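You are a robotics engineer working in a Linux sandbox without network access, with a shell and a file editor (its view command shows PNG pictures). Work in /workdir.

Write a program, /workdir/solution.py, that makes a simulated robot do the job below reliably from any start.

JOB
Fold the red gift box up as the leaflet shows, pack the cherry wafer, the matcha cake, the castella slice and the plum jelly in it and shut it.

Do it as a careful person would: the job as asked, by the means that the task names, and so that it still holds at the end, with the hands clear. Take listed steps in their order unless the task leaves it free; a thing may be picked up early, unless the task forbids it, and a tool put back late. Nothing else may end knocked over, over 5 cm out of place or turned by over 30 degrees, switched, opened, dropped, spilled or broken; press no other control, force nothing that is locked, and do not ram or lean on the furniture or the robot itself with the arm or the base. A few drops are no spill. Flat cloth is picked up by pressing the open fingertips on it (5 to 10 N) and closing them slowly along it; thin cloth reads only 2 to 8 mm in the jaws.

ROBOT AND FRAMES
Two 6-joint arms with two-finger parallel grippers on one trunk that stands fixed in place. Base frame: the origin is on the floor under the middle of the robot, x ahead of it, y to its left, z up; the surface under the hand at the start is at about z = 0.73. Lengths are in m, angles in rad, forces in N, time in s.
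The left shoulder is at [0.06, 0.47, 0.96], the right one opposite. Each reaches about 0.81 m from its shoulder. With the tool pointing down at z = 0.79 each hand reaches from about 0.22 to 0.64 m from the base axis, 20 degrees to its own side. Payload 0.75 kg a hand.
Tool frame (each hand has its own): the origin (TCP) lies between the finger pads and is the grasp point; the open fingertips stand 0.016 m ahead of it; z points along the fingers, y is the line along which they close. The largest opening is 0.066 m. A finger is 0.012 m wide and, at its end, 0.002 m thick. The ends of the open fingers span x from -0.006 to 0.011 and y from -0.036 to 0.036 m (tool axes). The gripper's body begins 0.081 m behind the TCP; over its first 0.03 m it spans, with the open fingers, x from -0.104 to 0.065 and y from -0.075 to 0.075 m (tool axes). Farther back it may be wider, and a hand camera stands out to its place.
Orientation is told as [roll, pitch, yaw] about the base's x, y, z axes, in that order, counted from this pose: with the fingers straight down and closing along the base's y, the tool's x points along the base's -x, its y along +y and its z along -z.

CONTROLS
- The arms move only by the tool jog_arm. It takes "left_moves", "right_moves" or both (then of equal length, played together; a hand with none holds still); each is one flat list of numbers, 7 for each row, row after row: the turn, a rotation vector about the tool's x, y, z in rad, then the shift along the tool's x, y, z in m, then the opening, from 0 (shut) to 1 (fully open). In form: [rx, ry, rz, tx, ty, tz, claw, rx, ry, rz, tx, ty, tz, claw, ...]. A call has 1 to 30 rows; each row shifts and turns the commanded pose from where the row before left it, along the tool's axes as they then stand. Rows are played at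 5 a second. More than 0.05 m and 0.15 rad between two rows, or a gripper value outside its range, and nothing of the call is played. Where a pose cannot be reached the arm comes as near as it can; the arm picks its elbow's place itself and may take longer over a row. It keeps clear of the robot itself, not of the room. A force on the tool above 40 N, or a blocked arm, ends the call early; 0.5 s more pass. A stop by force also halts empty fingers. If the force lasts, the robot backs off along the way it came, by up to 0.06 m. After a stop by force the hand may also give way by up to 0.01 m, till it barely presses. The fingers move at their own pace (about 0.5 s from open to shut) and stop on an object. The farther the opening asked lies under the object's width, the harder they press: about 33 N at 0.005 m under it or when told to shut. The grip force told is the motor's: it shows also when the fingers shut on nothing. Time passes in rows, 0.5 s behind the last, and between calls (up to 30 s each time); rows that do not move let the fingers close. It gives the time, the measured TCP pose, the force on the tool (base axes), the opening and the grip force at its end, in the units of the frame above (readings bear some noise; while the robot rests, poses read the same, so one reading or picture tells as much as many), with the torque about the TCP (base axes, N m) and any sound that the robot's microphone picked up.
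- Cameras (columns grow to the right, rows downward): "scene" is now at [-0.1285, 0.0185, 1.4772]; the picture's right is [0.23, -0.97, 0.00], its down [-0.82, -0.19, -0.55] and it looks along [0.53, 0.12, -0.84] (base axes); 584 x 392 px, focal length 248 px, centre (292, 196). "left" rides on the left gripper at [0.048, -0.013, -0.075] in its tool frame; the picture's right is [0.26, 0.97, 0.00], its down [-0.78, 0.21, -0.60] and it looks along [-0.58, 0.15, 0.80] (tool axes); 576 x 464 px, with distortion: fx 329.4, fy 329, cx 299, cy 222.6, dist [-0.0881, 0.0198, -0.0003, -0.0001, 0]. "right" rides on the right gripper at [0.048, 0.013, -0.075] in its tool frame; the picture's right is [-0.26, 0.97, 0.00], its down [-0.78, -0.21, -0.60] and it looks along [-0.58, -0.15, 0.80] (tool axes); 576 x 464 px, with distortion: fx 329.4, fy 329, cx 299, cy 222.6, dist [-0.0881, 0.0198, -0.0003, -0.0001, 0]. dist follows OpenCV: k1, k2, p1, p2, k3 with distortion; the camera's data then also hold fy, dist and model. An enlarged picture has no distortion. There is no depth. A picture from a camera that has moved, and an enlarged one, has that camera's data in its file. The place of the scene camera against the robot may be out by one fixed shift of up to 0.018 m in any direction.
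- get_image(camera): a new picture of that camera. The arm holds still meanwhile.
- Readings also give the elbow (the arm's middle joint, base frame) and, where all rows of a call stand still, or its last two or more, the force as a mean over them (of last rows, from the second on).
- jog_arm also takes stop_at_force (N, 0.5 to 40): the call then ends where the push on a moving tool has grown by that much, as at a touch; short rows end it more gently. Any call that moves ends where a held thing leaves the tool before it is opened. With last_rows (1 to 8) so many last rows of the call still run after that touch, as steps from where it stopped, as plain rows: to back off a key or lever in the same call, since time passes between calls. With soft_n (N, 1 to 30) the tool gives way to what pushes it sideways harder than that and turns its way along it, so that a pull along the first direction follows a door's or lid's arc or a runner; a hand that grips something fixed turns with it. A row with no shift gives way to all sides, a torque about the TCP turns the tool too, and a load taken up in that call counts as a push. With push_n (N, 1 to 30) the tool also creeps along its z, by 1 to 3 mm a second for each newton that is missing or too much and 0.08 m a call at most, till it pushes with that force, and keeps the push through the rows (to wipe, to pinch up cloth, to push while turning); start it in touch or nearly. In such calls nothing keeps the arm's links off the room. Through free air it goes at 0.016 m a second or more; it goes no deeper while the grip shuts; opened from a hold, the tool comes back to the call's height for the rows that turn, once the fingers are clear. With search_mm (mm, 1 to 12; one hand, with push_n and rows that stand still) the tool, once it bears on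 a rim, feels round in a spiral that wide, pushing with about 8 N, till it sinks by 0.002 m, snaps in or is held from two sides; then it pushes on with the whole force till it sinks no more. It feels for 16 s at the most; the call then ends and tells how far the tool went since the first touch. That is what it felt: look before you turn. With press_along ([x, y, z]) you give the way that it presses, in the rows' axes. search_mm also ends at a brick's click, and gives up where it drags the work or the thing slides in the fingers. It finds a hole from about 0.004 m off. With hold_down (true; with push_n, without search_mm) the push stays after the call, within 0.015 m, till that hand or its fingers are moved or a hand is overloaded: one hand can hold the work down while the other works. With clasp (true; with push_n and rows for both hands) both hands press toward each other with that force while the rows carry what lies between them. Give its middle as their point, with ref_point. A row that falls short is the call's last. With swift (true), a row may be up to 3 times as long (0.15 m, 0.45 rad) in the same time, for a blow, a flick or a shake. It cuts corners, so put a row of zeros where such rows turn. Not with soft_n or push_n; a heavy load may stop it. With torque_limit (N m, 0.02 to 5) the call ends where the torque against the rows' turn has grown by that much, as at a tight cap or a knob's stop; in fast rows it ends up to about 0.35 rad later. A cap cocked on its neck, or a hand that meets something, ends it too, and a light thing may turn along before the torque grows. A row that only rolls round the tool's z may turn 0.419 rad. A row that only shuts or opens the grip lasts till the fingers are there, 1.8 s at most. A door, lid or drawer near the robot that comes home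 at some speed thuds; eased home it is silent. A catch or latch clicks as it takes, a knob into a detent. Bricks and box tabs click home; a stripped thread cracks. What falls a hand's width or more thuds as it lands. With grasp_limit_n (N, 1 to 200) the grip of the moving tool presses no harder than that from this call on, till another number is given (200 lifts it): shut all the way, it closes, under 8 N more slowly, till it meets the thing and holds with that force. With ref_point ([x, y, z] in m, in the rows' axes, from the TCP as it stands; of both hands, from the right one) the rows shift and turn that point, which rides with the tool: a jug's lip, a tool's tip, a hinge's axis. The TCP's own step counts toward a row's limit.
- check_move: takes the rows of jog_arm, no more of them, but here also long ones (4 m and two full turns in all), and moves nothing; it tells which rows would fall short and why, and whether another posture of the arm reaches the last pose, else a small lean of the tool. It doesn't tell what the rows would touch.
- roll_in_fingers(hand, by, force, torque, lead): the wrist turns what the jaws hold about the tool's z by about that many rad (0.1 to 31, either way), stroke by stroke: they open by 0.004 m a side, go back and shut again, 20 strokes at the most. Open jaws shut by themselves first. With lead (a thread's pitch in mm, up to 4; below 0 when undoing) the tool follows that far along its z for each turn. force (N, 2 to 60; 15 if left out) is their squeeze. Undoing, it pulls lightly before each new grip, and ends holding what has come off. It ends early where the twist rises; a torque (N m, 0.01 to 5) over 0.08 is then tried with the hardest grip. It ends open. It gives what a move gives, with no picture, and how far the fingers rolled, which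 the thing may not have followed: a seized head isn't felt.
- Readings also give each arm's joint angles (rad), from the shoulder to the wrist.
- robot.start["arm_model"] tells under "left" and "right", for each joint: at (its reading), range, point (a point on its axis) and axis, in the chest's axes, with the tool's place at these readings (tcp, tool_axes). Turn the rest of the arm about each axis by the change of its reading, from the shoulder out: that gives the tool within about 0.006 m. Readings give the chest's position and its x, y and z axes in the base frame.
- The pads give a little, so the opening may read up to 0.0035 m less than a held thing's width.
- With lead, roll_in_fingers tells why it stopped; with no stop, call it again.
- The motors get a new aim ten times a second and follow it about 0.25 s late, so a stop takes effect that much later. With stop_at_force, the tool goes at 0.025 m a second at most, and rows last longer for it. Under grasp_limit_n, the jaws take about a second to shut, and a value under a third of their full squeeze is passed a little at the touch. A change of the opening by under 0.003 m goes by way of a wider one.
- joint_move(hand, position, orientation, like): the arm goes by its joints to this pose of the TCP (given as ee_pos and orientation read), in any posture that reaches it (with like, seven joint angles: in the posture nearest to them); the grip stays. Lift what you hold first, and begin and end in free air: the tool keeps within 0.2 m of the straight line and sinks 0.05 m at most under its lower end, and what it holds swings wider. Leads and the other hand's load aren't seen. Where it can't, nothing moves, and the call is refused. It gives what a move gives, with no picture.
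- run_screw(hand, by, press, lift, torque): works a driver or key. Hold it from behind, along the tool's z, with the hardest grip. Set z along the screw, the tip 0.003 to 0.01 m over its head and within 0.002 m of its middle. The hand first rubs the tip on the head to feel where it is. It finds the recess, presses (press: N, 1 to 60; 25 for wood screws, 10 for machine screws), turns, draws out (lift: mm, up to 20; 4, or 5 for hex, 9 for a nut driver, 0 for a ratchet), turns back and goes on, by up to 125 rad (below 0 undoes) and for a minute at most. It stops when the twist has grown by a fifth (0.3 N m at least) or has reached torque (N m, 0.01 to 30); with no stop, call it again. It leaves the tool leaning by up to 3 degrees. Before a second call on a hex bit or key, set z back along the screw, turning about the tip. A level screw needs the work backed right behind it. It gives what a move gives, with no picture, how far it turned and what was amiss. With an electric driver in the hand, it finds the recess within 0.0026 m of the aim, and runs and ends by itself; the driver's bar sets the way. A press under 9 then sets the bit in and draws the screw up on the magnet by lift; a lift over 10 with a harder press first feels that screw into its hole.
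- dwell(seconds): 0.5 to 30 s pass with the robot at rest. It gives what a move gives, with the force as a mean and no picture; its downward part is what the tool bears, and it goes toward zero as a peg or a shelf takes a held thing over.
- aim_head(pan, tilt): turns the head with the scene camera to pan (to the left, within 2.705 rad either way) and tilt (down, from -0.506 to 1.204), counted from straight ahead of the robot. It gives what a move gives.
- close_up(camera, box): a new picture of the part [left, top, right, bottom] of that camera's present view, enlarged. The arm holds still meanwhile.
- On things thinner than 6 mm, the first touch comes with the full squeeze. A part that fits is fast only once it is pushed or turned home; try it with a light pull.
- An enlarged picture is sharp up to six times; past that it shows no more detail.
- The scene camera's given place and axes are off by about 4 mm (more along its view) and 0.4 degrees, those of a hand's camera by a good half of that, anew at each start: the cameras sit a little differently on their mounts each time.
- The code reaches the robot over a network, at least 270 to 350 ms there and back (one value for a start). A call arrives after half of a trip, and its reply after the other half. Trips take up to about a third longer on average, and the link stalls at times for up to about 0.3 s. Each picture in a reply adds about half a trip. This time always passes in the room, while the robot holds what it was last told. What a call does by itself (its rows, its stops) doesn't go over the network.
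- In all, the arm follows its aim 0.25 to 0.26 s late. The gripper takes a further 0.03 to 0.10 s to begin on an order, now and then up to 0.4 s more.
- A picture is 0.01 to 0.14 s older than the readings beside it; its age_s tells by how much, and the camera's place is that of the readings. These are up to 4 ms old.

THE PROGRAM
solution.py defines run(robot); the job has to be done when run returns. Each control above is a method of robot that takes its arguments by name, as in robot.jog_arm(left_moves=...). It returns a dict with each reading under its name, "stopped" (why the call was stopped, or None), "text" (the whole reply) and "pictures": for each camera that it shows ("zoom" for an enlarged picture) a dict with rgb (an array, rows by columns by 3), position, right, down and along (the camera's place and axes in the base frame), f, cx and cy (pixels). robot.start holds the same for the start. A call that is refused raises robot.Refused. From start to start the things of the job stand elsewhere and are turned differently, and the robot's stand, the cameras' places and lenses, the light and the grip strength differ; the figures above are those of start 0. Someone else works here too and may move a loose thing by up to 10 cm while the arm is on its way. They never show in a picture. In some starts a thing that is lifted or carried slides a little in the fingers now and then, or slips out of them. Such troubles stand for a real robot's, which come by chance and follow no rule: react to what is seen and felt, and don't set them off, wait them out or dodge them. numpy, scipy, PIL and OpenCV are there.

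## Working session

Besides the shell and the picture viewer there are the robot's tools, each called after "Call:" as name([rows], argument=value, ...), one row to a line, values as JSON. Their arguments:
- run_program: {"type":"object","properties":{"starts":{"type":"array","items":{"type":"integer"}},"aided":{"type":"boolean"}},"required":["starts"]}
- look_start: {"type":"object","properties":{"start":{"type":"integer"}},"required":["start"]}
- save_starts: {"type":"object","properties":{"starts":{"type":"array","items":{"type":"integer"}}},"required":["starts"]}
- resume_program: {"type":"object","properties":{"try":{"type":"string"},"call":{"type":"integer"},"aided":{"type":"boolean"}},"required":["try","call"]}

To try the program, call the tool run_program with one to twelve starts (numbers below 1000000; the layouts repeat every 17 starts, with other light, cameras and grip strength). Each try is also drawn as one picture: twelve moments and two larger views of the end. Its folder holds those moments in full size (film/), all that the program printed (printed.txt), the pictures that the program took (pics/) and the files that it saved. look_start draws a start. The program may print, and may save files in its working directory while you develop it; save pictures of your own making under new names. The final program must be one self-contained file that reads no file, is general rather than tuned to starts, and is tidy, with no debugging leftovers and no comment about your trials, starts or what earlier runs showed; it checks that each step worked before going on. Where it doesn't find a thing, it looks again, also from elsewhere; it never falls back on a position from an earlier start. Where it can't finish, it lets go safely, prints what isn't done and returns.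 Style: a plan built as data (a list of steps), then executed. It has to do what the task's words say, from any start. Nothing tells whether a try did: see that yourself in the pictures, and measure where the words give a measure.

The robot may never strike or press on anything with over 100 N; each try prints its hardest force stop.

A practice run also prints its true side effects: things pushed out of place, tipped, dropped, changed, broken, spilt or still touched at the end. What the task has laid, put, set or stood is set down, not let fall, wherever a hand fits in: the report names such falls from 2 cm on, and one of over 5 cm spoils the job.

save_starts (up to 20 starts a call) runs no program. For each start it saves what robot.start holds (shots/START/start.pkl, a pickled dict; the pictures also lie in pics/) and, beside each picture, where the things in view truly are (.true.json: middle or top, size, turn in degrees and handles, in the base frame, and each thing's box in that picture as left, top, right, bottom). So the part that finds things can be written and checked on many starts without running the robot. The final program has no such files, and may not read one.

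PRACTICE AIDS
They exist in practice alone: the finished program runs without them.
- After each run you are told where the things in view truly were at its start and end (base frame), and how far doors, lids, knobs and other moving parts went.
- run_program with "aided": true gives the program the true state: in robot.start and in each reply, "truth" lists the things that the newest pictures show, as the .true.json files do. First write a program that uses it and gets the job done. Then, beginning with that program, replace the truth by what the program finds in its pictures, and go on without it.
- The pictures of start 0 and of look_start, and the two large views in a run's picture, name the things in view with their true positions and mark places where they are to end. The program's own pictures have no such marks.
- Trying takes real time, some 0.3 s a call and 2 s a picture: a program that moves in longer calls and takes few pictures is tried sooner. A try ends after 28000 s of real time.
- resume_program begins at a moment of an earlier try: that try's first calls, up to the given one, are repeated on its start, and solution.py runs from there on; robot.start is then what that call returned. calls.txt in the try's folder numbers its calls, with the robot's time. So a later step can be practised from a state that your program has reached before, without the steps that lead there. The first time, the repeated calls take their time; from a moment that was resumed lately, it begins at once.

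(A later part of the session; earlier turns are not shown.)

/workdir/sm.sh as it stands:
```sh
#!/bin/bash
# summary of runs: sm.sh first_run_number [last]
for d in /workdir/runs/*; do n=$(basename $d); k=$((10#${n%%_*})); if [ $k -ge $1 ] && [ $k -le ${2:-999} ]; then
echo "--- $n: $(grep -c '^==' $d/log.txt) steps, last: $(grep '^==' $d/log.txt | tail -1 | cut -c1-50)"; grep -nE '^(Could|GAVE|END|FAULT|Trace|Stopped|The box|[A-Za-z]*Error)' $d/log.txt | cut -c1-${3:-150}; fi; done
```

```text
truly, at the start (base frame, m): red gift box middle [0.496, 0.012, 0.731], turned -10.0 degrees; cherry wafer middle [0.578, 0.45, 0.743], turned 77.0 degrees; red gift box inside top [0.496, 0.014, 0.733], turned -10.0 degrees; matcha cake middle [0.46, -0.378, 0.743], turned 28.0 degrees; castella slice middle [0.481, 0.478, 0.743], turned 72.0 degrees; plum jelly middle [0.407, -0.293, 0.743], turned 37.0 degrees; red gift box left lid wing middle [0.428, 0.237, 0.731], turned to 0.0 degrees (shut 90.0, open 0.0); red gift box left back ear middle [0.4, 0.136, 0.731], turned to 0.0 degrees (shut 90.0, open 0.0); red gift box lid middle [0.531, 0.215, 0.731], turned to 0.0 degrees (shut 90.0, open 0.0); red gift box left front ear middle [0.363, -0.074, 0.731], turned to -0.0 degrees (shut 90.0, open 0.0); red gift box back wall middle [0.514, 0.116, 0.731], turned to -0.0 degrees (shut 90.0, open 0.0); red gift box lid flap middle [0.548, 0.31, 0.731], turned to 0.0 degrees (shut 90.0, open 0.0); red gift box left side middle [0.382, 0.032, 0.731], turned to 0.0 degrees (shut 90.0, open 0.0); red gift box front wall middle [0.477, -0.092, 0.731], turned to -0.0 degrees (shut 90.0, open 0.0); red gift box wall top middle [0.473, -0.119, 0.731], turned to -0.0 degrees (shut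 90.0, open 0.0); red gift box right lid wing middle [0.636, 0.2, 0.731], turned to 0.0 degrees (shut 90.0, open 0.0)
truly, at the end (base frame, m): red gift box middle [0.387, -0.015, 0.731], turned 12.0 degrees; castella slice middle [0.415, 0.021, 0.742], turned -168.0 degrees; brown sweets tray middle [0.434, -0.336, 0.737], turned 32.0 degrees; black sweets tray middle [0.529, 0.464, 0.737], turned 74.0 degrees; red gift box wall top middle [0.404, -0.092, 0.78], turned to 83.4 degrees (shut 90.0, open 0.0); red gift box front wall middle [0.404, -0.095, 0.756], turned to 89.4 degrees (shut 90.0, open 0.0); red gift box inner wall middle [0.403, -0.088, 0.757], turned to 95.7 degrees (shut 90.0, open 0.0); red gift box lid flap middle [0.402, -0.084, 0.753], turned to 84.8 degrees (shut 90.0, open 0.0); red gift box back wall middle [0.37, 0.066, 0.756], turned to 87.5 degrees (shut 90.0, open 0.0); red gift box left back ear middle [0.308, 0.048, 0.755], turned to 89.5 degrees (shut 90.0, open 0.0)
truly, parts that move: red gift box left lid wing turns from 90 (shut) to 0 (open) degrees: 0 at the start, 0 to 163.5 on the way, 92.4 at the end; red gift box left back ear turns from 90 (shut) to 0 (open) degrees: 0 at the start, -57.2 to 145.9 on the way, 89.5 at the end; red gift box lid turns from 90 (shut) to 0 (open) degrees: 0 at the start, -0.6 to 94.9 on the way, 94.9 at the end; red gift box left front ear turns from 90 (shut) to 0 (open) degrees: -0 at the start, -56.8 to 146.5 on the way, 89.6 at the end; red gift box back wall turns from 90 (shut) to 0 (open) degrees: -0 at the start, -3.1 to 90.5 on the way, 87.5 at the end; red gift box lid flap turns from 90 (shut) to 0 (open) degrees: 0 at the start, 0 to 120.5 on the way, 84.8 at the end; red gift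 box left side turns from 90 (shut) to 0 (open) degrees: 0 at the start, -0.3 to 156.1 on the way, 91 at the end; red gift box front wall turns from 90 (shut) to 0 (open) degrees: -0 at the start, -0.5 to 90.6 on the way, 89.4 at the end

start 22: the program ran to its end; ended at 1661 s after 617 calls; force stops 0; side effects: none; picture: runs/079_start22/film.png
truly, at the start (base frame, m): red gift box middle [0.482, 0.017, 0.731], turned 0.0 degrees; cherry wafer middle [0.461, 0.462, 0.743], turned -107.0 degrees; red gift box inside top [0.482, 0.018, 0.733], turned 0.0 degrees; matcha cake middle [0.464, -0.337, 0.743], turned 151.0 degrees; castella slice middle [0.555, 0.428, 0.743], turned -112.0 degrees; plum jelly middle [0.422, -0.428, 0.743], turned 160.0 degrees; red gift box left lid wing middle [0.376, 0.226, 0.731], turned to 0.0 degrees (shut 90.0, open 0.0); red gift box left back ear middle [0.366, 0.122, 0.731], turned to 0.0 degrees (shut 90.0, open 0.0); red gift box lid middle [0.482, 0.223, 0.731], turned to 0.0 degrees (shut 90.0, open 0.0); red gift box back wall middle [0.482, 0.123, 0.731], turned to -0.0 degrees (shut 90.0, open 0.0); red gift box lid flap middle [0.482, 0.319, 0.731], turned to 0.0 degrees (shut 90.0, open 0.0); red gift box left side middle [0.366, 0.017, 0.731], turned to 0.0 degrees (shut 90.0, open 0.0); red gift box left front ear middle [0.366, -0.091, 0.731], turned to -0.0 degrees (shut 90.0, open 0.0); red gift box right lid wing middle [0.587, 0.226, 0.731], turned to 0.0 degrees (shut 90.0, open 0.0); red gift box wall top middle [0.482, -0.116, 0.731], turned to -0.0 degrees (shut 90.0, open 0.0); red gift box inner wall middle [0.482, -0.143, 0.731], turned to -0.0 degrees (shut 90.0, open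 0.0)
truly, at the end (base frame, m): red gift box middle [0.345, -0.037, 0.731], turned 6.0 degrees; castella slice middle [0.375, 0.0, 0.742], turned -174.0 degrees; brown sweets tray middle [0.443, -0.382, 0.737], turned 155.0 degrees; black sweets tray middle [0.508, 0.445, 0.737], turned -110.0 degrees; red gift box wall top middle [0.353, -0.116, 0.78], turned to 86.8 degrees (shut 90.0, open 0.0); red gift box front wall middle [0.353, -0.119, 0.756], turned to 89.4 degrees (shut 90.0, open 0.0); red gift box inner wall middle [0.353, -0.112, 0.756], turned to 92.3 degrees (shut 90.0, open 0.0); red gift box lid flap middle [0.352, -0.107, 0.753], turned to 84.8 degrees (shut 90.0, open 0.0); red gift box left side middle [0.254, -0.047, 0.756], turned to 89.7 degrees (shut 90.0, open 0.0); red gift box left lid wing middle [0.261, -0.041, 0.758], turned to 98.2 degrees (shut 90.0, open 0.0); red gift box lid middle [0.344, -0.03, 0.776], turned to 94.9 degrees (shut 90.0, open 0.0); red gift box back wall middle [0.337, 0.045, 0.756], turned to 87.6 degrees (shut 90.0, open 0.0)
truly, parts that move: red gift box left lid wing turns from 90 (shut) to 0 (open) degrees: 0 at the start, -0.5 to 165.3 on the way, 98.2 at the end; red gift box left back ear turns from 90 (shut) to 0 (open) degrees: 0 at the start, -57.4 to 147 on the way, 89.6 at the end; red gift box lid turns from 90 (shut) to 0 (open) degrees: 0 at the start, -1.5 to 94.9 on the way, 94.9 at the end; red gift box back wall turns from 90 (shut) to 0 (open) degrees: -0 at the start, -0.5 to 90.5 on the way, 87.6 at the end; red gift box lid flap turns from 90 (shut) to 0 (open) degrees: 0 at the start, 0 to 119.6 on the way, 84.8 at the end; red gift box left side turns from 90 (shut) to 0 (open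) degrees: 0 at the start, -0.1 to 154.4 on the way, 89.7 at the end; red gift box left front ear turns from 90 (shut) to 0 (open) degrees: -0 at the start, -57.5 to 146.6 on the way, 89.6 at the end; red gift box right lid wing turns from 90 (shut) to 0 (open) degrees: 0 at the start, 0 to 162.4 on the way, 97.1 at the end

start 24: the program ran to its end; ended at 1331 s after 480 calls; force stops 0; side effects: none; picture: runs/079_start24/film.png
truly, at the start (base frame, m): red gift box middle [0.454, 0.147, 0.731], turned -176.0 degrees; cherry wafer middle [0.346, 0.446, 0.743], turned -55.0 degrees; red gift box inside top [0.454, 0.145, 0.733], turned -176.0 degrees; matcha cake middle [0.466, -0.293, 0.743], turned 177.0 degrees; castella slice middle [0.431, 0.498, 0.743], turned -60.0 degrees; plum jelly middle [0.468, -0.393, 0.743], turned -174.0 degrees; red gift box right lid wing middle [0.363, -0.069, 0.731], turned to 0.0 degrees (shut 90.0, open 0.0); red gift box right back ear middle [0.346, 0.034, 0.731], turned to 0.0 degrees (shut 90.0, open 0.0); red gift box lid middle [0.468, -0.059, 0.731], turned to 0.0 degrees (shut 90.0, open 0.0); red gift box back wall middle [0.461, 0.042, 0.731], turned to -0.0 degrees (shut 90.0, open 0.0); red gift box lid flap middle [0.475, -0.154, 0.731], turned to 0.0 degrees (shut 90.0, open 0.0); red gift box right side middle [0.338, 0.139, 0.731], turned to 0.0 degrees (shut 90.0, open 0.0); red gift box right front ear middle [0.331, 0.246, 0.731], turned to -0.0 degrees (shut 90.0, open 0.0); red gift box front wall middle [0.447, 0.253, 0.731], turned to -0.0 degrees (shut 90.0, open 0.0); red gift box left lid wing middle [0.574, -0.054, 0.731], turned to 0.0 degrees (shut 90.0, open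 0.0); red gift box wall top middle [0.445, 0.28, 0.731], turned to -0.0 degrees (shut 90.0, open 0.0)
truly, at the end (base frame, m): red gift box middle [0.338, 0.039, 0.731], turned 175.0 degrees; cherry wafer middle [0.346, 0.446, 0.743], turned -55.0 degrees; red gift box inside top [0.338, 0.037, 0.733], turned 175.0 degrees; matcha cake middle [0.456, -0.333, 0.743], turned -173.0 degrees; castella slice middle [0.431, 0.498, 0.743], turned -60.0 degrees; plum jelly middle [0.476, -0.43, 0.743], turned -164.0 degrees; black sweets tray middle [0.389, 0.472, 0.737], turned -58.0 degrees; red gift box lid flap middle [0.313, -0.262, 0.732], turned to 0.3 degrees (shut 90.0, open 0.0); brown sweets tray middle [0.467, -0.382, 0.737], turned -169.0 degrees; red gift box lid middle [0.321, -0.166, 0.732], turned to -1.3 degrees (shut 90.0, open 0.0); red gift box wall top middle [0.345, 0.117, 0.78], turned to 79.6 degrees (shut 90.0, open 0.0); red gift box left lid wing middle [0.426, -0.178, 0.732], turned to 0.4 degrees (shut 90.0, open 0.0); red gift box right lid wing middle [0.216, -0.161, 0.732], turned to 0.8 degrees (shut 90.0, open 0.0); red gift box front wall middle [0.345, 0.121, 0.756], turned to 89.5 degrees (shut 90.0, open 0.0); red gift box inner wall middle [0.345, 0.114, 0.757], turned to 99.4 degrees (shut 90.0, open 0.0); red gift box left front ear middle [0.407, 0.112, 0.756], turned to 89.6 degrees (shut 90.0, open 0.0)
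truly, parts that move: red gift box right lid wing turns from 90 (shut) to 0 (open) degrees: 0 at the start, 0 to 1.4 on the way, 0.8 at the end; red gift box right back ear turns from 90 (shut) to 0 (open) degrees: 0 at the start, -24.9 to 147.2 on the way, 85.4 at the end; red gift box lid turns from 90 (shut) to 0 (open) degrees: 0 at the start, -2.2 to 3.6 on the way, -1.3 at the end; red gift box back wall turns from 90 (shut) to 0 (open) degrees: -0 at the start, -2.8 to 21.6 on the way, 1 at the end; red gift box lid flap turns from 90 (shut) to 0 (open) degrees: 0 at the start, 0 to 0.6 on the way, 0.3 at the end; red gift box right side turns from 90 (shut) to 0 (open) degrees: 0 at the start, -0.1 to 145.1 on the way, 88.8 at the end; red gift box right front ear turns from 90 (shut) to 0 (open) degrees: -0 at the start, -25 to 146.1 on the way, 89.6 at the end; red gift box front wall turns from 90 (shut) to 0 (open) degrees: -0 at the start, -0.9 to 90.5 on the way, 89.5 at the end

start 25: the program ran to its end; ended at 1554 s after 596 calls; force stops 0; side effects: none; picture: runs/079_start25/film.png
truly, at the start (base frame, m): red gift box middle [0.443, 0.129, 0.731], turned 177.0 degrees; cherry wafer middle [0.333, 0.535, 0.743], turned -61.0 degrees; red gift box inside top [0.443, 0.128, 0.733], turned 177.0 degrees; matcha cake middle [0.47, -0.29, 0.743], turned 77.0 degrees; castella slice middle [0.423, 0.578, 0.743], turned -66.0 degrees; plum jelly middle [0.371, -0.274, 0.743], turned 86.0 degrees; red gift box right front ear middle [0.332, 0.242, 0.731], turned to -0.0 degrees (shut 90.0, open 0.0); red gift box inner wall middle [0.45, 0.289, 0.731], turned to -0.0 degrees (shut 90.0, open 0.0); red gift box wall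 top middle [0.449, 0.262, 0.731], turned to -0.0 degrees (shut 90.0, open 0.0); red gift box front wall middle [0.447, 0.235, 0.731], turned to -0.0 degrees (shut 90.0, open 0.0); red gift box right lid wing middle [0.328, -0.075, 0.731], turned to 0.0 degrees (shut 90.0, open 0.0); red gift box right back ear middle [0.323, 0.029, 0.731], turned to 0.0 degrees (shut 90.0, open 0.0); red gift box lid middle [0.433, -0.077, 0.731], turned to 0.0 degrees (shut 90.0, open 0.0); red gift box back wall middle [0.438, 0.024, 0.731], turned to -0.0 degrees (shut 90.0, open 0.0); red gift box right side middle [0.327, 0.135, 0.731], turned to 0.0 degrees (shut 90.0, open 0.0); red gift box lid flap middle [0.429, -0.173, 0.731], turned to 0.0 degrees (shut 90.0, open 0.0)
truly, at the end (base frame, m): red gift box middle [0.363, 0.125, 0.731], turned -156.0 degrees; castella slice middle [0.383, 0.166, 0.742], turned 24.0 degrees; black sweets tray middle [0.379, 0.555, 0.737], turned -63.0 degrees; brown sweets tray middle [0.419, -0.285, 0.737], turned 82.0 degrees; red gift box wall top middle [0.332, 0.197, 0.78], turned to 78.8 degrees (shut 90.0, open 0.0); red gift box front wall middle [0.331, 0.2, 0.756], turned to 89.5 degrees (shut 90.0, open 0.0); red gift box inner wall middle [0.333, 0.194, 0.757], turned to 100.2 degrees (shut 90.0, open 0.0); red gift box lid flap middle [0.335, 0.19, 0.753], turned to 84.8 degrees (shut 90.0, open 0.0); red gift box lid middle [0.366, 0.119, 0.776], turned to 94.9 degrees (shut 90.0, open 0.0); red gift box left side middle [0.447, 0.162, 0.756], turned to 89.7 degrees (shut 90.0, open 0.0); red gift box right lid wing middle [0.287, 0.087, 0.758], turned to 96.5 degrees (shut 90.0, open 0.0); red gift box right side middle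 [0.279, 0.089, 0.756], turned to 89.7 degrees (shut 90.0, open 0.0)
truly, parts that move: red gift box right front ear turns from 90 (shut) to 0 (open) degrees: -0 at the start, -60.3 to 146 on the way, 89.6 at the end; red gift box inner wall turns from 90 (shut) to 0 (open) degrees: -0 at the start, -0.1 to 119.9 on the way, 100.2 at the end; red gift box wall top turns from 90 (shut) to 0 (open) degrees: -0 at the start, -0.3 to 79.7 on the way, 78.8 at the end; red gift box front wall turns from 90 (shut) to 0 (open) degrees: -0 at the start, -6.4 to 90.5 on the way, 89.5 at the end; red gift box right lid wing turns from 90 (shut) to 0 (open) degrees: 0 at the start, 0 to 164.4 on the way, 96.5 at the end; red gift box right back ear turns from 90 (shut) to 0 (open) degrees: 0 at the start, -62.7 to 146.4 on the way, 89.7 at the end; red gift box lid turns from 90 (shut) to 0 (open) degrees: 0 at the start, -1.9 to 94.9 on the way, 94.9 at the end; red gift box back wall turns from 90 (shut) to 0 (open) degrees: -0 at the start, -3.5 to 90.5 on the way, 87.6 at the end

start 26: the program ran to its end; ended at 1768 s after 649 calls; force stops 0; side effects: none; picture: runs/079_start26/film.png
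truly, at the start (base frame, m): red gift box middle [0.469, -0.018, 0.731], turned -158.0 degrees; cherry wafer middle [0.405, 0.279, 0.743], turned -22.0 degrees; red gift box inside top [0.47, -0.019, 0.733], turned -158.0 degrees; matcha cake middle [0.345, -0.562, 0.743], turned -15.0 degrees; castella slice middle [0.447, 0.37, 0.743], turned -27.0 degrees; plum jelly middle [0.364, -0.464, 0.743], turned -6.0 degrees; red gift box right back ear middle [0.4, -0.158, 0.731], turned to 0.0 degrees (shut 90.0, open 0.0); red gift box right lid wing middle [0.448, -0.251, 0.731], turned to 0.0 degrees (shut 90.0, open 0.0); red gift box right side middle [0.361, -0.06, 0.731], turned to 0.0 degrees (shut 90.0, open 0.0); red gift box back wall middle [0.508, -0.116, 0.731], turned to -0.0 degrees (shut 90.0, open 0.0); red gift box lid middle [0.545, -0.21, 0.731], turned to 0.0 degrees (shut 90.0, open 0.0); red gift box right front ear middle [0.322, 0.04, 0.731], turned to -0.0 degrees (shut 90.0, open 0.0); red gift box inner wall middle [0.41, 0.131, 0.731], turned to -0.0 degrees (shut 90.0, open 0.0); red gift box wall top middle [0.42, 0.106, 0.731], turned to -0.0 degrees (shut 90.0, open 0.0); red gift box front wall middle [0.43, 0.081, 0.731], turned to -0.0 degrees (shut 90.0, open 0.0); red gift box lid flap middle [0.58, -0.299, 0.731], turned to 0.0 degrees (shut 90.0, open 0.0)
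truly, at the end (base frame, m): red gift box middle [0.355, 0.051, 0.731], turned 171.0 degrees; cherry wafer middle [0.324, 0.092, 0.742], turned -12.0 degrees; red gift box inside top [0.355, 0.05, 0.733], turned 171.0 degrees; matcha cake middle [0.309, 0.038, 0.742], turned -12.0 degrees; castella slice middle [0.394, 0.074, 0.742], turned -8.0 degrees; plum jelly middle [0.385, 0.019, 0.742], turned -3.0 degrees; brown sweets tray middle [0.354, -0.513, 0.737], turned -11.0 degrees; black sweets tray middle [0.426, 0.324, 0.737], turned -25.0 degrees; red gift box lid flap middle [0.324, -0.144, 0.897], turned to 51.6 degrees (shut 90.0, open 0.0); red gift box lid middle [0.329, -0.113, 0.813], turned to 40.7 degrees (shut 90.0, open 0.0); red gift box left lid wing middle [0.415, -0.112, 0.825], turned to 96.0 degrees (shut 90.0, open 0.0); red gift box wall top middle [0.367, 0.129, 0.78], turned to 80.3 degrees (shut 90.0, open 0.0); red gift box front wall middle [0.368, 0.132, 0.756], turned to 89.5 degrees (shut 90.0, open 0.0); red gift box right lid wing middle [0.248, -0.085, 0.825], turned to 96.6 degrees (shut 90.0, open 0.0); red gift box inner wall middle [0.367, 0.125, 0.757], turned to 98.7 degrees (shut 90.0, open 0.0); red gift box right side middle [0.264, 0.066, 0.756], turned to 88.7 degrees (shut 90.0, open 0.0)
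truly, parts that move: red gift box right back ear turns from 90 (shut) to 0 (open) degrees: 0 at the start, -54.9 to 147.2 on the way, 86.4 at the end; red gift box right lid wing turns from 90 (shut) to 0 (open) degrees: 0 at the start, 0 to 163.5 on the way, 96.6 at the end; red gift box right side turns from 90 (shut) to 0 (open) degrees: 0 at the start, -0.2 to 153.6 on the way, 88.7 at the end; red gift box back wall turns from 90 (shut) to 0 (open) degrees: -0 at the start, -2 to 41.3 on the way, 22.7 at the end; red gift box lid turns from 90 (shut) to 0 (open) degrees: 0 at the start, -2 to 80.7 on the way, 40.7 at the end; red gift box right front ear turns from 90 (shut) to 0 (open) degrees: -0 at the start, -55 to 146.3 on the way, 89.6 at the end; red gift box inner wall turns from 90 (shut) to 0 (open) degrees: -0 at the start, -0 to 109.7 on the way, 98.7 at the end; red gift box wall top turns from 90 (shut) to 0 (open) degrees: -0 at the start, -0.1 to 97.4 on the way, 80.3 at the end

start 28: the program ran to its end; ended at 1483 s after 575 calls; force stops 0; side effects: none; picture: runs/079_start28/film.png
truly, at the start (base frame, m): red gift box middle [0.451, 0.027, 0.732], turned 175.0 degrees; cherry wafer middle [0.449, 0.45, 0.743], turned -114.0 degrees; red gift box inside top [0.451, 0.025, 0.733], turned 175.0 degrees; matcha cake middle [0.41, -0.464, 0.743], turned 18.0 degrees; castella slice middle [0.539, 0.405, 0.743], turned -119.0 degrees; plum jelly middle [0.372, -0.371, 0.743], turned 27.0 degrees; red gift box inner wall middle [0.465, 0.186, 0.731], turned to 0.0 degrees (shut 90.0, open 0.0); red gift box wall top middle [0.463, 0.16, 0.731], turned to 0.0 degrees (shut 90.0, open 0.0); red gift box right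 front ear middle [0.345, 0.144, 0.732], turned to -0.0 degrees (shut 90.0, open 0.0); red gift box front wall middle [0.46, 0.132, 0.732], turned to -0.0 degrees (shut 90.0, open 0.0); red gift box right lid wing middle [0.327, -0.172, 0.732], turned to 0.0 degrees (shut 90.0, open 0.0); red gift box lid middle [0.432, -0.179, 0.732], turned to -0.0 degrees (shut 90.0, open 0.0); red gift box left front ear middle [0.576, 0.124, 0.732], turned to -0.0 degrees (shut 90.0, open 0.0); red gift box right side middle [0.336, 0.037, 0.732], turned to -0.0 degrees (shut 90.0, open 0.0); red gift box lid flap middle [0.424, -0.274, 0.732], turned to 0.0 degrees (shut 90.0, open 0.0); red gift box back wall middle [0.441, -0.078, 0.732], turned to 0.0 degrees (shut 90.0, open 0.0)
truly, at the end (base frame, m): red gift box middle [0.374, 0.058, 0.731], turned 174.0 degrees; cherry wafer middle [0.338, 0.097, 0.742], turned -97.0 degrees; red gift box inside top [0.374, 0.056, 0.733], turned 174.0 degrees; matcha cake middle [0.334, 0.027, 0.742], turned -8.0 degrees; castella slice middle [0.413, 0.099, 0.764], turned 173.0 degrees; plum jelly middle [0.372, -0.371, 0.743], turned 27.0 degrees; brown sweets tray middle [0.391, -0.418, 0.737], turned 22.0 degrees; red gift box lid flap middle [0.342, -0.235, 0.751], turned to 52.2 degrees (shut 90.0, open 0.0); black sweets tray middle [0.494, 0.428, 0.737], turned -117.0 degrees; red gift box right lid wing middle [0.265, -0.14, 0.752], turned to 93.2 degrees (shut 90.0, open 0.0); red gift box wall top middle [0.382, 0.136, 0.78], turned to 90.1 degrees (shut 90.0, open 0.0); red gift box left lid wing middle [0.435, -0.159, 0.752], turned to 97.8 degrees (shut 90.0, open 0.0); red gift box lid middle [0.351, -0.147, 0.734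], turned to -1.4 degrees (shut 90.0, open 0.0); red gift box front wall middle [0.383, 0.139, 0.756], turned to 89.4 degrees (shut 90.0, open 0.0); red gift box inner wall middle [0.382, 0.132, 0.756], turned to 89.0 degrees (shut 90.0, open 0.0); red gift box right side middle [0.283, 0.068, 0.756], turned to 89.3 degrees (shut 90.0, open 0.0)
truly, parts that move: red gift box inner wall turns from 90 (shut) to 0 (open) degrees: 0 at the start, 0 to 103.1 on the way, 89 at the end; red gift box wall top turns from 90 (shut) to 0 (open) degrees: 0 at the start, -0.4 to 97.9 on the way, 90.1 at the end; red gift box right front ear turns from 90 (shut) to 0 (open) degrees: -0 at the start, -39.7 to 145 on the way, 89.6 at the end; red gift box front wall turns from 90 (shut) to 0 (open) degrees: -0 at the start, -0.2 to 90.6 on the way, 89.4 at the end; red gift box right lid wing turns from 90 (shut) to 0 (open) degrees: 0 at the start, 0 to 163.6 on the way, 93.2 at the end; red gift box lid turns from 90 (shut) to 0 (open) degrees: -0 at the start, -1.9 to 2 on the way, -1.4 at the end; red gift box left front ear turns from 90 (shut) to 0 (open) degrees: -0 at the start, -59.5 to 144.7 on the way, 89.6 at the end; red gift box right side turns from 90 (shut) to 0 (open) degrees: -0 at the start, -0.2 to 151.2 on the way, 89.3 at the end

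start 29: the program ran to its end; ended at 671 s after 220 calls; force stops 0; side effects: none; picture: runs/079_start29/film.png
truly, at the start (base frame, m): red gift box middle [0.454, -0.01, 0.731], turned 10.0 degrees; cherry wafer middle [0.411, 0.48, 0.743], turned -1.0 degrees; red gift box inside top [0.454, -0.008, 0.733], turned 10.0 degrees; matcha cake middle [0.373, -0.308, 0.743], turned -133.0 degrees; castella slice middle [0.418, 0.579, 0.743], turned -6.0 degrees; plum jelly middle [0.45, -0.372, 0.743], turned -124.0 degrees; red gift box left front ear middle [0.36, -0.137, 0.731], turned to -0.0 degrees (shut 90.0, open 0.0); red gift box left side middle [0.34, -0.031, 0.731], turned to 0.0 degrees (shut 90.0, open 0.0); red gift box front wall middle [0.473, -0.114, 0.731], turned to -0.0 degrees (shut 90.0, open 0.0); red gift box wall top middle [0.478, -0.141, 0.731], turned to -0.0 degrees (shut 90.0, open 0.0); red gift box inner wall middle [0.483, -0.167, 0.731], turned to 0.0 degrees (shut 90.0, open 0.0); red gift box lid flap middle [0.399, 0.287, 0.731], turned to 0.0 degrees (shut 90.0, open 0.0); red gift box left back ear middle [0.321, 0.073, 0.731], turned to 0.0 degrees (shut 90.0, open 0.0); red gift box lid middle [0.417, 0.193, 0.731], turned to 0.0 degrees (shut 90.0, open 0.0); red gift box left lid wing middle [0.312, 0.177, 0.731], turned to 0.0 degrees (shut 90.0, open 0.0); brown sweets tray middle [0.412, -0.34, 0.737], turned -129.0 degrees
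truly, at the end (base frame, m): red gift box middle [0.389, -0.02, 0.731], turned -25.0 degrees; cherry wafer middle [0.411, 0.48, 0.743], turned -1.0 degrees; red gift box inside top [0.39, -0.018, 0.733], turned -25.0 degrees; matcha cake middle [0.373, -0.308, 0.743], turned -133.0 degrees; castella slice middle [0.418, 0.579, 0.743], turned -6.0 degrees; plum jelly middle [0.45, -0.372, 0.743], turned -124.0 degrees; brown sweets tray middle [0.412, -0.34, 0.737], turned -129.0 degrees; black sweets tray middle [0.415, 0.53, 0.737], turned -4.0 degrees; red gift box left lid wing middle [0.381, 0.215, 0.735], turned to 1.2 degrees (shut 90.0, open 0.0); red gift box inner wall middle [0.322, -0.165, 0.732], turned to 0.0 degrees (shut 90.0, open 0.0); red gift box lid flap middle [0.515, 0.255, 0.735], turned to 0.2 degrees (shut 90.0, open 0.0); red gift box right front ear middle [0.438, -0.16, 0.753], turned to -0.0 degrees (shut 90.0, open 0.0); red gift box wall top middle [0.334, -0.141, 0.732], turned to 0.0 degrees (shut 90.0, open 0.0); red gift box left back ear middle [0.339, 0.119, 0.752], turned to -1.2 degrees (shut 90.0, open 0.0); red gift box lid middle [0.475, 0.168, 0.734], turned to -1.6 degrees (shut 90.0, open 0.0); red gift box front wall middle [0.345, -0.116, 0.732], turned to 0.0 degrees (shut 90.0, open 0.0)
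truly, parts that move: red gift box left front ear turns from 90 (shut) to 0 (open) degrees: -0 at the start, -0 to 1.7 on the way, 1 at the end; red gift box left side turns from 90 (shut) to 0 (open) degrees: 0 at the start, -0.1 to 109.1 on the way, 62.1 at the end; red gift box front wall turns from 90 (shut) to 0 (open) degrees: -0 at the start, -0.1 to 1.6 on the way, 0 at the end; red gift box wall top turns from 90 (shut) to 0 (open) degrees: -0 at the start, -0.1 to -0 on the way, 0 at the end; red gift box inner wall turns from 90 (shut) to 0 (open) degrees: 0 at the start, 0 to 0.2 on the way, 0 at the end; red gift box lid flap turns from 90 (shut) to 0 (open) degrees: 0 at the start, 0 to 0.4 on the way, 0.2 at the end; red gift box left back ear turns from 90 (shut) to 0 (open) degrees: 0 at the start, -1.8 to 0.2 on the way, -1.2 at the end; red gift box lid turns from 90 (shut) to 0 (open) degrees: 0 at the start, -1.6 to 0.7 on the way, -1.6 at the end

start 30: the program ran to its end; ended at 1614 s after 603 calls; force stops 0; side effects: none; picture: runs/079_start30/film.png
truly, at the start (base frame, m): red gift box middle [0.396, 0.076, 0.731], turned 147.0 degrees; cherry wafer middle [0.387, 0.398, 0.743], turned -44.0 degrees; red gift box inside top [0.395, 0.074, 0.733], turned 147.0 degrees; matcha cake middle [0.35, -0.353, 0.743], turned -117.0 degrees; castella slice middle [0.46, 0.467, 0.743], turned -49.0 degrees; plum jelly middle [0.442, -0.392, 0.743], turned -108.0 degrees; red gift box left lid wing middle [0.37, -0.157, 0.731], turned to 0.0 degrees (shut 90.0, open 0.0); red gift box lid middle [0.283, -0.097, 0.731], turned to -0.0 degrees (shut 90.0, open 0.0); red gift box back wall middle [0.338, -0.013,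 0.731], turned to -0.0 degrees (shut 90.0, open 0.0); red gift box right front ear middle [0.359, 0.229, 0.731], turned to -0.0 degrees (shut 90.0, open 0.0); red gift box left back ear middle [0.435, -0.076, 0.731], turned to 0.0 degrees (shut 90.0, open 0.0); red gift box front wall middle [0.454, 0.164, 0.731], turned to -0.0 degrees (shut 90.0, open 0.0); red gift box lid flap middle [0.23, -0.177, 0.731], turned to 0.0 degrees (shut 90.0, open 0.0); red gift box right side middle [0.3, 0.139, 0.731], turned to 0.0 degrees (shut 90.0, open 0.0); red gift box wall top middle [0.469, 0.187, 0.731], turned to -0.0 degrees (shut 90.0, open 0.0); red gift box inner wall middle [0.484, 0.209, 0.731], turned to -0.0 degrees (shut 90.0, open 0.0)
truly, at the end (base frame, m): red gift box middle [0.361, 0.071, 0.731], turned 175.0 degrees; castella slice middle [0.396, 0.1, 0.742], turned -5.0 degrees; brown sweets tray middle [0.393, -0.379, 0.737], turned -110.0 degrees; black sweets tray middle [0.424, 0.433, 0.737], turned -47.0 degrees; red gift box wall top middle [0.368, 0.149, 0.779], turned to 92.2 degrees (shut 90.0, open 0.0); red gift box front wall middle [0.368, 0.153, 0.756], turned to 89.4 degrees (shut 90.0, open 0.0); red gift box inner wall middle [0.368, 0.146, 0.756], turned to 86.9 degrees (shut 90.0, open 0.0); red gift box lid flap middle [0.367, 0.141, 0.757], turned to 86.2 degrees (shut 90.0, open 0.0); red gift box right side middle [0.27, 0.079, 0.756], turned to 89.6 degrees (shut 90.0, open 0.0); red gift box right lid wing middle [0.276, 0.074, 0.76], turned to 95.0 degrees (shut 90.0, open 0.0); red gift box lid middle [0.36, 0.064, 0.778], turned to 93.5 degrees (shut 90.0, open 0.0); folded orange t-shirt middle [0.47, -0.461, 0.559],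 turned -89.0 degrees
truly, parts that move: red gift box left lid wing turns from 90 (shut) to 0 (open) degrees: 0 at the start, 0 to 162.1 on the way, 96.4 at the end; red gift box lid turns from 90 (shut) to 0 (open) degrees: -0 at the start, -2.1 to 94.2 on the way, 93.5 at the end; red gift box back wall turns from 90 (shut) to 0 (open) degrees: -0 at the start, -3.1 to 90.5 on the way, 87.5 at the end; red gift box right front ear turns from 90 (shut) to 0 (open) degrees: -0 at the start, -56.6 to 144.3 on the way, 89.6 at the end; red gift box left back ear turns from 90 (shut) to 0 (open) degrees: 0 at the start, -68.4 to 147.9 on the way, 89.4 at the end; red gift box front wall turns from 90 (shut) to 0 (open) degrees: -0 at the start, -0.7 to 90.5 on the way, 89.4 at the end; red gift box lid flap turns from 90 (shut) to 0 (open) degrees: 0 at the start, 0 to 128.1 on the way, 86.2 at the end; red gift box right side turns from 90 (shut) to 0 (open) degrees: 0 at the start, -0.2 to 154 on the way, 89.6 at the end

start 31: the program ran to its end; ended at 1602 s after 577 calls; force stops 0; side effects: none; picture: runs/079_start31/film.png
truly, at the start (base frame, m): red gift box middle [0.451, 0.02, 0.731], turned -15.0 degrees; cherry wafer middle [0.365, 0.398, 0.743], turned -49.0 degrees; red gift box inside top [0.452, 0.021, 0.733], turned -15.0 degrees; matcha cake middle [0.386, -0.332, 0.743], turned -157.0 degrees; castella slice middle [0.444, 0.459, 0.743], turned -54.0 degrees; plum jelly middle [0.431, -0.421, 0.743], turned -148.0 degrees; red gift box left front ear middle [0.312, -0.055, 0.731], turned to -0.0 degrees (shut 90.0, open 0.0); red gift box left lid wing middle [0.403, 0.249, 0.731], turned to 0.0 degrees (shut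 90.0, open 0.0); red gift box inner wall middle [0.41, -0.135, 0.731], turned to 0.0 degrees (shut 90.0, open 0.0); red gift box wall top middle [0.417, -0.109, 0.731], turned to -0.0 degrees (shut 90.0, open 0.0); red gift box front wall middle [0.424, -0.083, 0.731], turned to -0.0 degrees (shut 90.0, open 0.0); red gift box left back ear middle [0.367, 0.151, 0.731], turned to 0.0 degrees (shut 90.0, open 0.0); red gift box lid middle [0.504, 0.219, 0.731], turned to 0.0 degrees (shut 90.0, open 0.0); red gift box left side middle [0.34, 0.049, 0.731], turned to 0.0 degrees (shut 90.0, open 0.0); red gift box back wall middle [0.478, 0.122, 0.731], turned to -0.0 degrees (shut 90.0, open 0.0); red gift box lid flap middle [0.529, 0.312, 0.731], turned to 0.0 degrees (shut 90.0, open 0.0)
truly, at the end (base frame, m): red gift box middle [0.352, -0.046, 0.731], turned 7.0 degrees; castella slice middle [0.383, -0.011, 0.742], turned 7.0 degrees; black sweets tray middle [0.405, 0.429, 0.737], turned -52.0 degrees; brown sweets tray middle [0.409, -0.376, 0.737], turned -153.0 degrees; red gift box wall top middle [0.361, -0.124, 0.779], turned to 91.5 degrees (shut 90.0, open 0.0); red gift box front wall middle [0.361, -0.127, 0.756], turned to 89.4 degrees (shut 90.0, open 0.0); red gift box inner wall middle [0.36, -0.12, 0.756], turned to 87.7 degrees (shut 90.0, open 0.0); red gift box lid flap middle [0.36, -0.116, 0.753], turned to 85.1 degrees (shut 90.0, open 0.0); red gift box left side middle [0.261, -0.057, 0.756], turned to 90.8 degrees (shut 90.0, open 0.0); red gift box left lid wing middle [0.267, -0.052, 0.758], turned to 98.4 degrees (shut 90.0, open 0.0); red gift box lid middle [0.351, -0.039, 0.776], turned to 94.6 degrees (shut 90.0, open 0.0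)
truly, parts that move: red gift box left front ear turns from 90 (shut) to 0 (open) degrees: -0 at the start, -63.1 to 145 on the way, 89.6 at the end; red gift box left lid wing turns from 90 (shut) to 0 (open) degrees: 0 at the start, 0 to 165 on the way, 98.4 at the end; red gift box inner wall turns from 90 (shut) to 0 (open) degrees: 0 at the start, 0 to 109.7 on the way, 87.7 at the end; red gift box wall top turns from 90 (shut) to 0 (open) degrees: -0 at the start, -0.7 to 97.2 on the way, 91.5 at the end; red gift box front wall turns from 90 (shut) to 0 (open) degrees: -0 at the start, -0.3 to 90.5 on the way, 89.4 at the end; red gift box left back ear turns from 90 (shut) to 0 (open) degrees: 0 at the start, -63.1 to 146.9 on the way, 89.5 at the end; red gift box lid turns from 90 (shut) to 0 (open) degrees: 0 at the start, -2 to 94.6 on the way, 94.6 at the end; red gift box left side turns from 90 (shut) to 0 (open) degrees: 0 at the start, -0.2 to 156.1 on the way, 90.8 at the end
```

```bash
cd /workdir; ./sm.sh 79 79 170; grep -h rss runs/079*/log.txt | tr '\n' ' '
```

```text
--- 079_start18: 26 steps, last: == raise the back wall 1622 #583  box [0.372, -0.0
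169:Could not yet raise the back wall: the pictures don't show it done.
174:Could not yet raise the back wall: the pictures don't show it done.
179:Could not yet raise the back wall: the pictures don't show it done.
184:Could not yet raise the back wall: the pictures don't show it done.
189:Could not yet raise the back wall: the pictures don't show it done.
194:Could not yet raise the back wall: the pictures don't show it done.
195:GAVE UP raise the back wall the pictures don't show it done
--- 079_start19: 23 steps, last: == shut the lid 1498 #549  box [0.381, -0.04, 0.73
11:Could not yet loosen the near side: the pictures don't show it done.
91:FAULT stopped in row 6 (right hand): the held thing left the tool; the commanded pose is now the measured one
92:FAULT stopped in row 1 (right hand): the held thing left the tool; the commanded pose is now the measured one
198:END cpu 181 1555 #573  box [0.381, -0.039, 0.731] 8 tilt 0; wall top 80; inner wall 99; lid flap 84.8; Llid wing 96.4   
--- 079_start20: 23 steps, last: == shut the lid 1489 #550  box [0.382, -0.066, 0.7
14:Could not yet loosen the near side: the pictures don't show it done.
198:END cpu 185 1544 #574  box [0.385, -0.066, 0.731] 8 tilt 0; wall top 93.4; inner wall 85.7; lid flap 85.4; Lside 89.7; Llid wing 97.7   
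--- 079_start21: 26 steps, last: == shut the lid 1615 #579  box [0.387, -0.015, 0.7
11:Could not yet loosen the near side: the pictures don't show it done.
20:Could not yet loosen the near side: the pictures don't show it done.
29:Could not yet loosen the near side: the pictures don't show it done.
97:FAULT row 14 (row 14: the arm can't take that pose from this posture; short by 0.004 m and 0.017 rad)
99:Could not yet stand the front wall up: a move ended early (right hand out of reach, approached as far as the arm can).
112:FAULT stopped in row 6 (right hand): the held thing left the tool; the commanded pose is now the measured one
205:END cpu 206 1671 #603  box [0.387, -0.015, 0.731] 12 tilt 0; wall top 83.4; inner wall 95.7; lid flap 84.8; Rback ear 89.5; Lback ear 89.5   
--- 079_start22: 27 steps, last: == shut the lid 1605 #593  box [0.344, -0.039, 0.7
11:Could not yet loosen the near side: the pictures don't show it done.
98:Could not yet stand the near wing up: the left hand did not get under the near wing.
104:Could not yet stand the near wing up: the left hand did not get under the near wing.
110:Could not yet stand the near wing up: the left hand did not get under the near wing.
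116:Could not yet stand the near wing up: the left hand did not get under the near wing.
209:END cpu 197 1660 #617  box [0.345, -0.037, 0.731] 6 tilt 0; inner wall 92.3; lid flap 84.8; Lside 89.7   
--- 079_start24: 19 steps, last: == stand the near wing up 1297 #468  box [0.339, 0
14:Could not yet loosen the near side: the pictures don't show it done.
103:FAULT stopped in row 28 (left hand): the held thing left the tool; the commanded pose is now the measured one
111:Could not yet roll the inner wall over: the pictures don't show it done.
124:FAULT row 1 (row 1: the arm would meet the robot's body; short by 0.033 m and 0.017 rad)
126:Could not yet stand the near wing up: a move ended early (right hand out of reach, approached as far as the arm can).
133:FAULT row 17 (row 17: the arm would meet the robot's body; short by 0.005 m and 0.017 rad)
135:Could not yet stand the near wing up: a move ended early (right hand out of reach, approached as far as the arm can).
142:FAULT row 17 (row 17: the arm would meet the robot's body; short by 0.006 m and 0.017 rad)
144:Could not yet stand the near wing up: a move ended early (right hand out of reach, approached as far as the arm can).
151:FAULT row 17 (row 17: the arm would meet the robot's body; short by 0.006 m and 0.017 rad)
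153:Could not yet stand the near wing up: a move ended early (right hand out of reach, approached as far as the arm can).
157:FAULT row 17 (row 17: the arm would meet the robot's body; short by 0.005 m and 0.017 rad)
159:Could not yet stand the near wing up: a move ended early (right hand out of reach, approached as far as the arm can).
163:FAULT row 17 (row 17: the arm would meet the robot's body; short by 0.004 m and 0.017 rad)
165:Could not yet stand the near wing up: a move ended early (right hand out of reach, approached as far as the arm can).
166:GAVE UP stand the near wing up a move ended early (right hand out of reach, approached as far as the arm can)
--- 079_start25: 24 steps, last: == shut the lid 1497 #572  box [0.36, 0.125, 0.731
11:Could not yet loosen the near side: the pictures don't show it done.
94:FAULT stopped in row 28 (left hand): the held thing left the tool; the commanded pose is now the measured one
96:FAULT stopped in row 6 (left hand): the held thing left the tool; the commanded pose is now the measured one
145:FAULT stopped in row 10 (left hand): the held thing left the tool; the commanded pose is now the measured one
148:Could not yet pack the cherry wafer: a move ended early (stopped in row 10 (left hand): the held thing left the tool; the commanded pose is now the measured one).
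205:END cpu 191 1553 #596  box [0.363, 0.125, 0.731] -156 tilt 0; wall top 78.8; inner wall 100.2; lid flap 84.8; lid 94.9; Lside 89.7; Rlid wing 96.5   
--- 079_start26: 29 steps, last: == raise the back wall 1720 #633  box [0.354, 0.04
14:Could not yet loosen the near side: the pictures don't show it done.
29:FAULT row 7 (row 7: the arm can't take that pose from this posture; short by 0.01 m and 0.052 rad)
31:Could not yet stand the far side up: a move ended early (right hand out of reach, approached as far as the arm can).
97:FAULT stopped in row 28 (left hand): the held thing left the tool; the commanded pose is now the measured one
173:FAULT stopped in row 9 (right hand): the held thing left the tool; the commanded pose is now the measured one
176:Could not yet pack the plum jelly: a move ended early (stopped in row 9 (right hand): the held thing left the tool; the commanded pose is now the measured one).
189:Could not yet raise the back wall: the pictures don't show it done.
194:Could not yet raise the back wall: the pictures don't show it done.
199:Could not yet raise the back wall: the pictures don't show it done.
204:Could not yet raise the back wall: the pictures don't show it done.
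209:Could not yet raise the back wall: the pictures don't show it done.
214:Could not yet raise the back wall: the pictures don't show it done.
215:GAVE UP raise the back wall the pictures don't show it done
--- 079_start28: 24 steps, last: == pack the castella slice 1456 #559  box [0.374, 
161:Could not yet pack the castella slice: the pictures don't show it done.
169:Could not yet pack the castella slice: the castella slice lay so that the jaws could not take it.
173:Could not yet pack the castella slice: the castella slice is not to be seen.
177:Could not yet pack the castella slice: the castella slice is not to be seen.
181:Could not yet pack the castella slice: the castella slice is not to be seen.
185:Could not yet pack the castella slice: the castella slice is not to be seen.
186:GAVE UP pack the castella slice the castella slice is not to be seen
--- 079_start29: 10 steps, last: == crease the near side 624 #207  box [0.389, -0.0
17:Could not yet loosen the near side: the pictures don't show it done.
38:FAULT row 28 (row 28: joint 4 at its end (1 is at the shoulder); short by 0.004 m and 0.052 rad)
40:Could not yet crease the near side: a move ended early (left hand out of reach, approached as far as the arm can).
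43:FAULT row 28 (row 28: joint 4 at its end (1 is at the shoulder); short by 0.007 m and 0.105 rad)
45:Could not yet crease the near side: a move ended early (left hand out of reach, approached as far as the arm can).
48:FAULT row 28 (row 28: joint 4 at its end (1 is at the shoulder); short by 0.004 m and 0.052 rad)
50:Could not yet crease the near side: a move ended early (left hand out of reach, approached as far as the arm can).
53:FAULT row 28 (row 28: joint 4 at its end (1 is at the shoulder); short by 0.004 m and 0.052 rad)
55:Could not yet crease the near side: a move ended early (left hand out of reach, approached as far as the arm can).
58:FAULT row 28 (row 28: joint 4 at its end (1 is at the shoulder); short by 0.004 m and 0.052 rad)
60:Could not yet crease the near side: a move ended early (left hand out of reach, approached as far as the arm can).
63:FAULT row 28 (row 28: joint 4 at its end (1 is at the shoulder); short by 0.007 m and 0.087 rad)
65:Could not yet crease the near side: a move ended early (left hand out of reach, approached as far as the arm can).
66:GAVE UP crease the near side a move ended early (left hand out of reach, approached as far as the arm can)
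--- 079_start30: 24 steps, last: == shut the lid 1556 #579  box [0.359, 0.067, 0.73
14:Could not yet loosen the near side: the pictures don't show it done.
176:Could not yet pack the plum jelly: the plum jelly lay so that the jaws could not take it.
203:END cpu 202 1613 #603  box [0.361, 0.071, 0.731] 175 tilt 0; wall top 92.2; inner wall 86.9; lid flap 86.2; Rside 89.6   
--- 079_start31: 24 steps, last: == shut the lid 1544 #553  box [0.35, -0.046, 0.73
11:Could not yet loosen the near side: the pictures don't show it done.
17:Could not yet loosen the near side: the pictures don't show it done.
198:END cpu 187 1601 #577  box [0.352, -0.046, 0.731] 7 tilt 0; wall top 91.5; inner wall 87.7; lid flap 85.1   
rss 211136 rss 211300 rss 211332 rss 211516 rss 211468 rss 211600 rss 211536 rss 211228 rss 211488 rss 211876 rss 211580 rss 211432 
```

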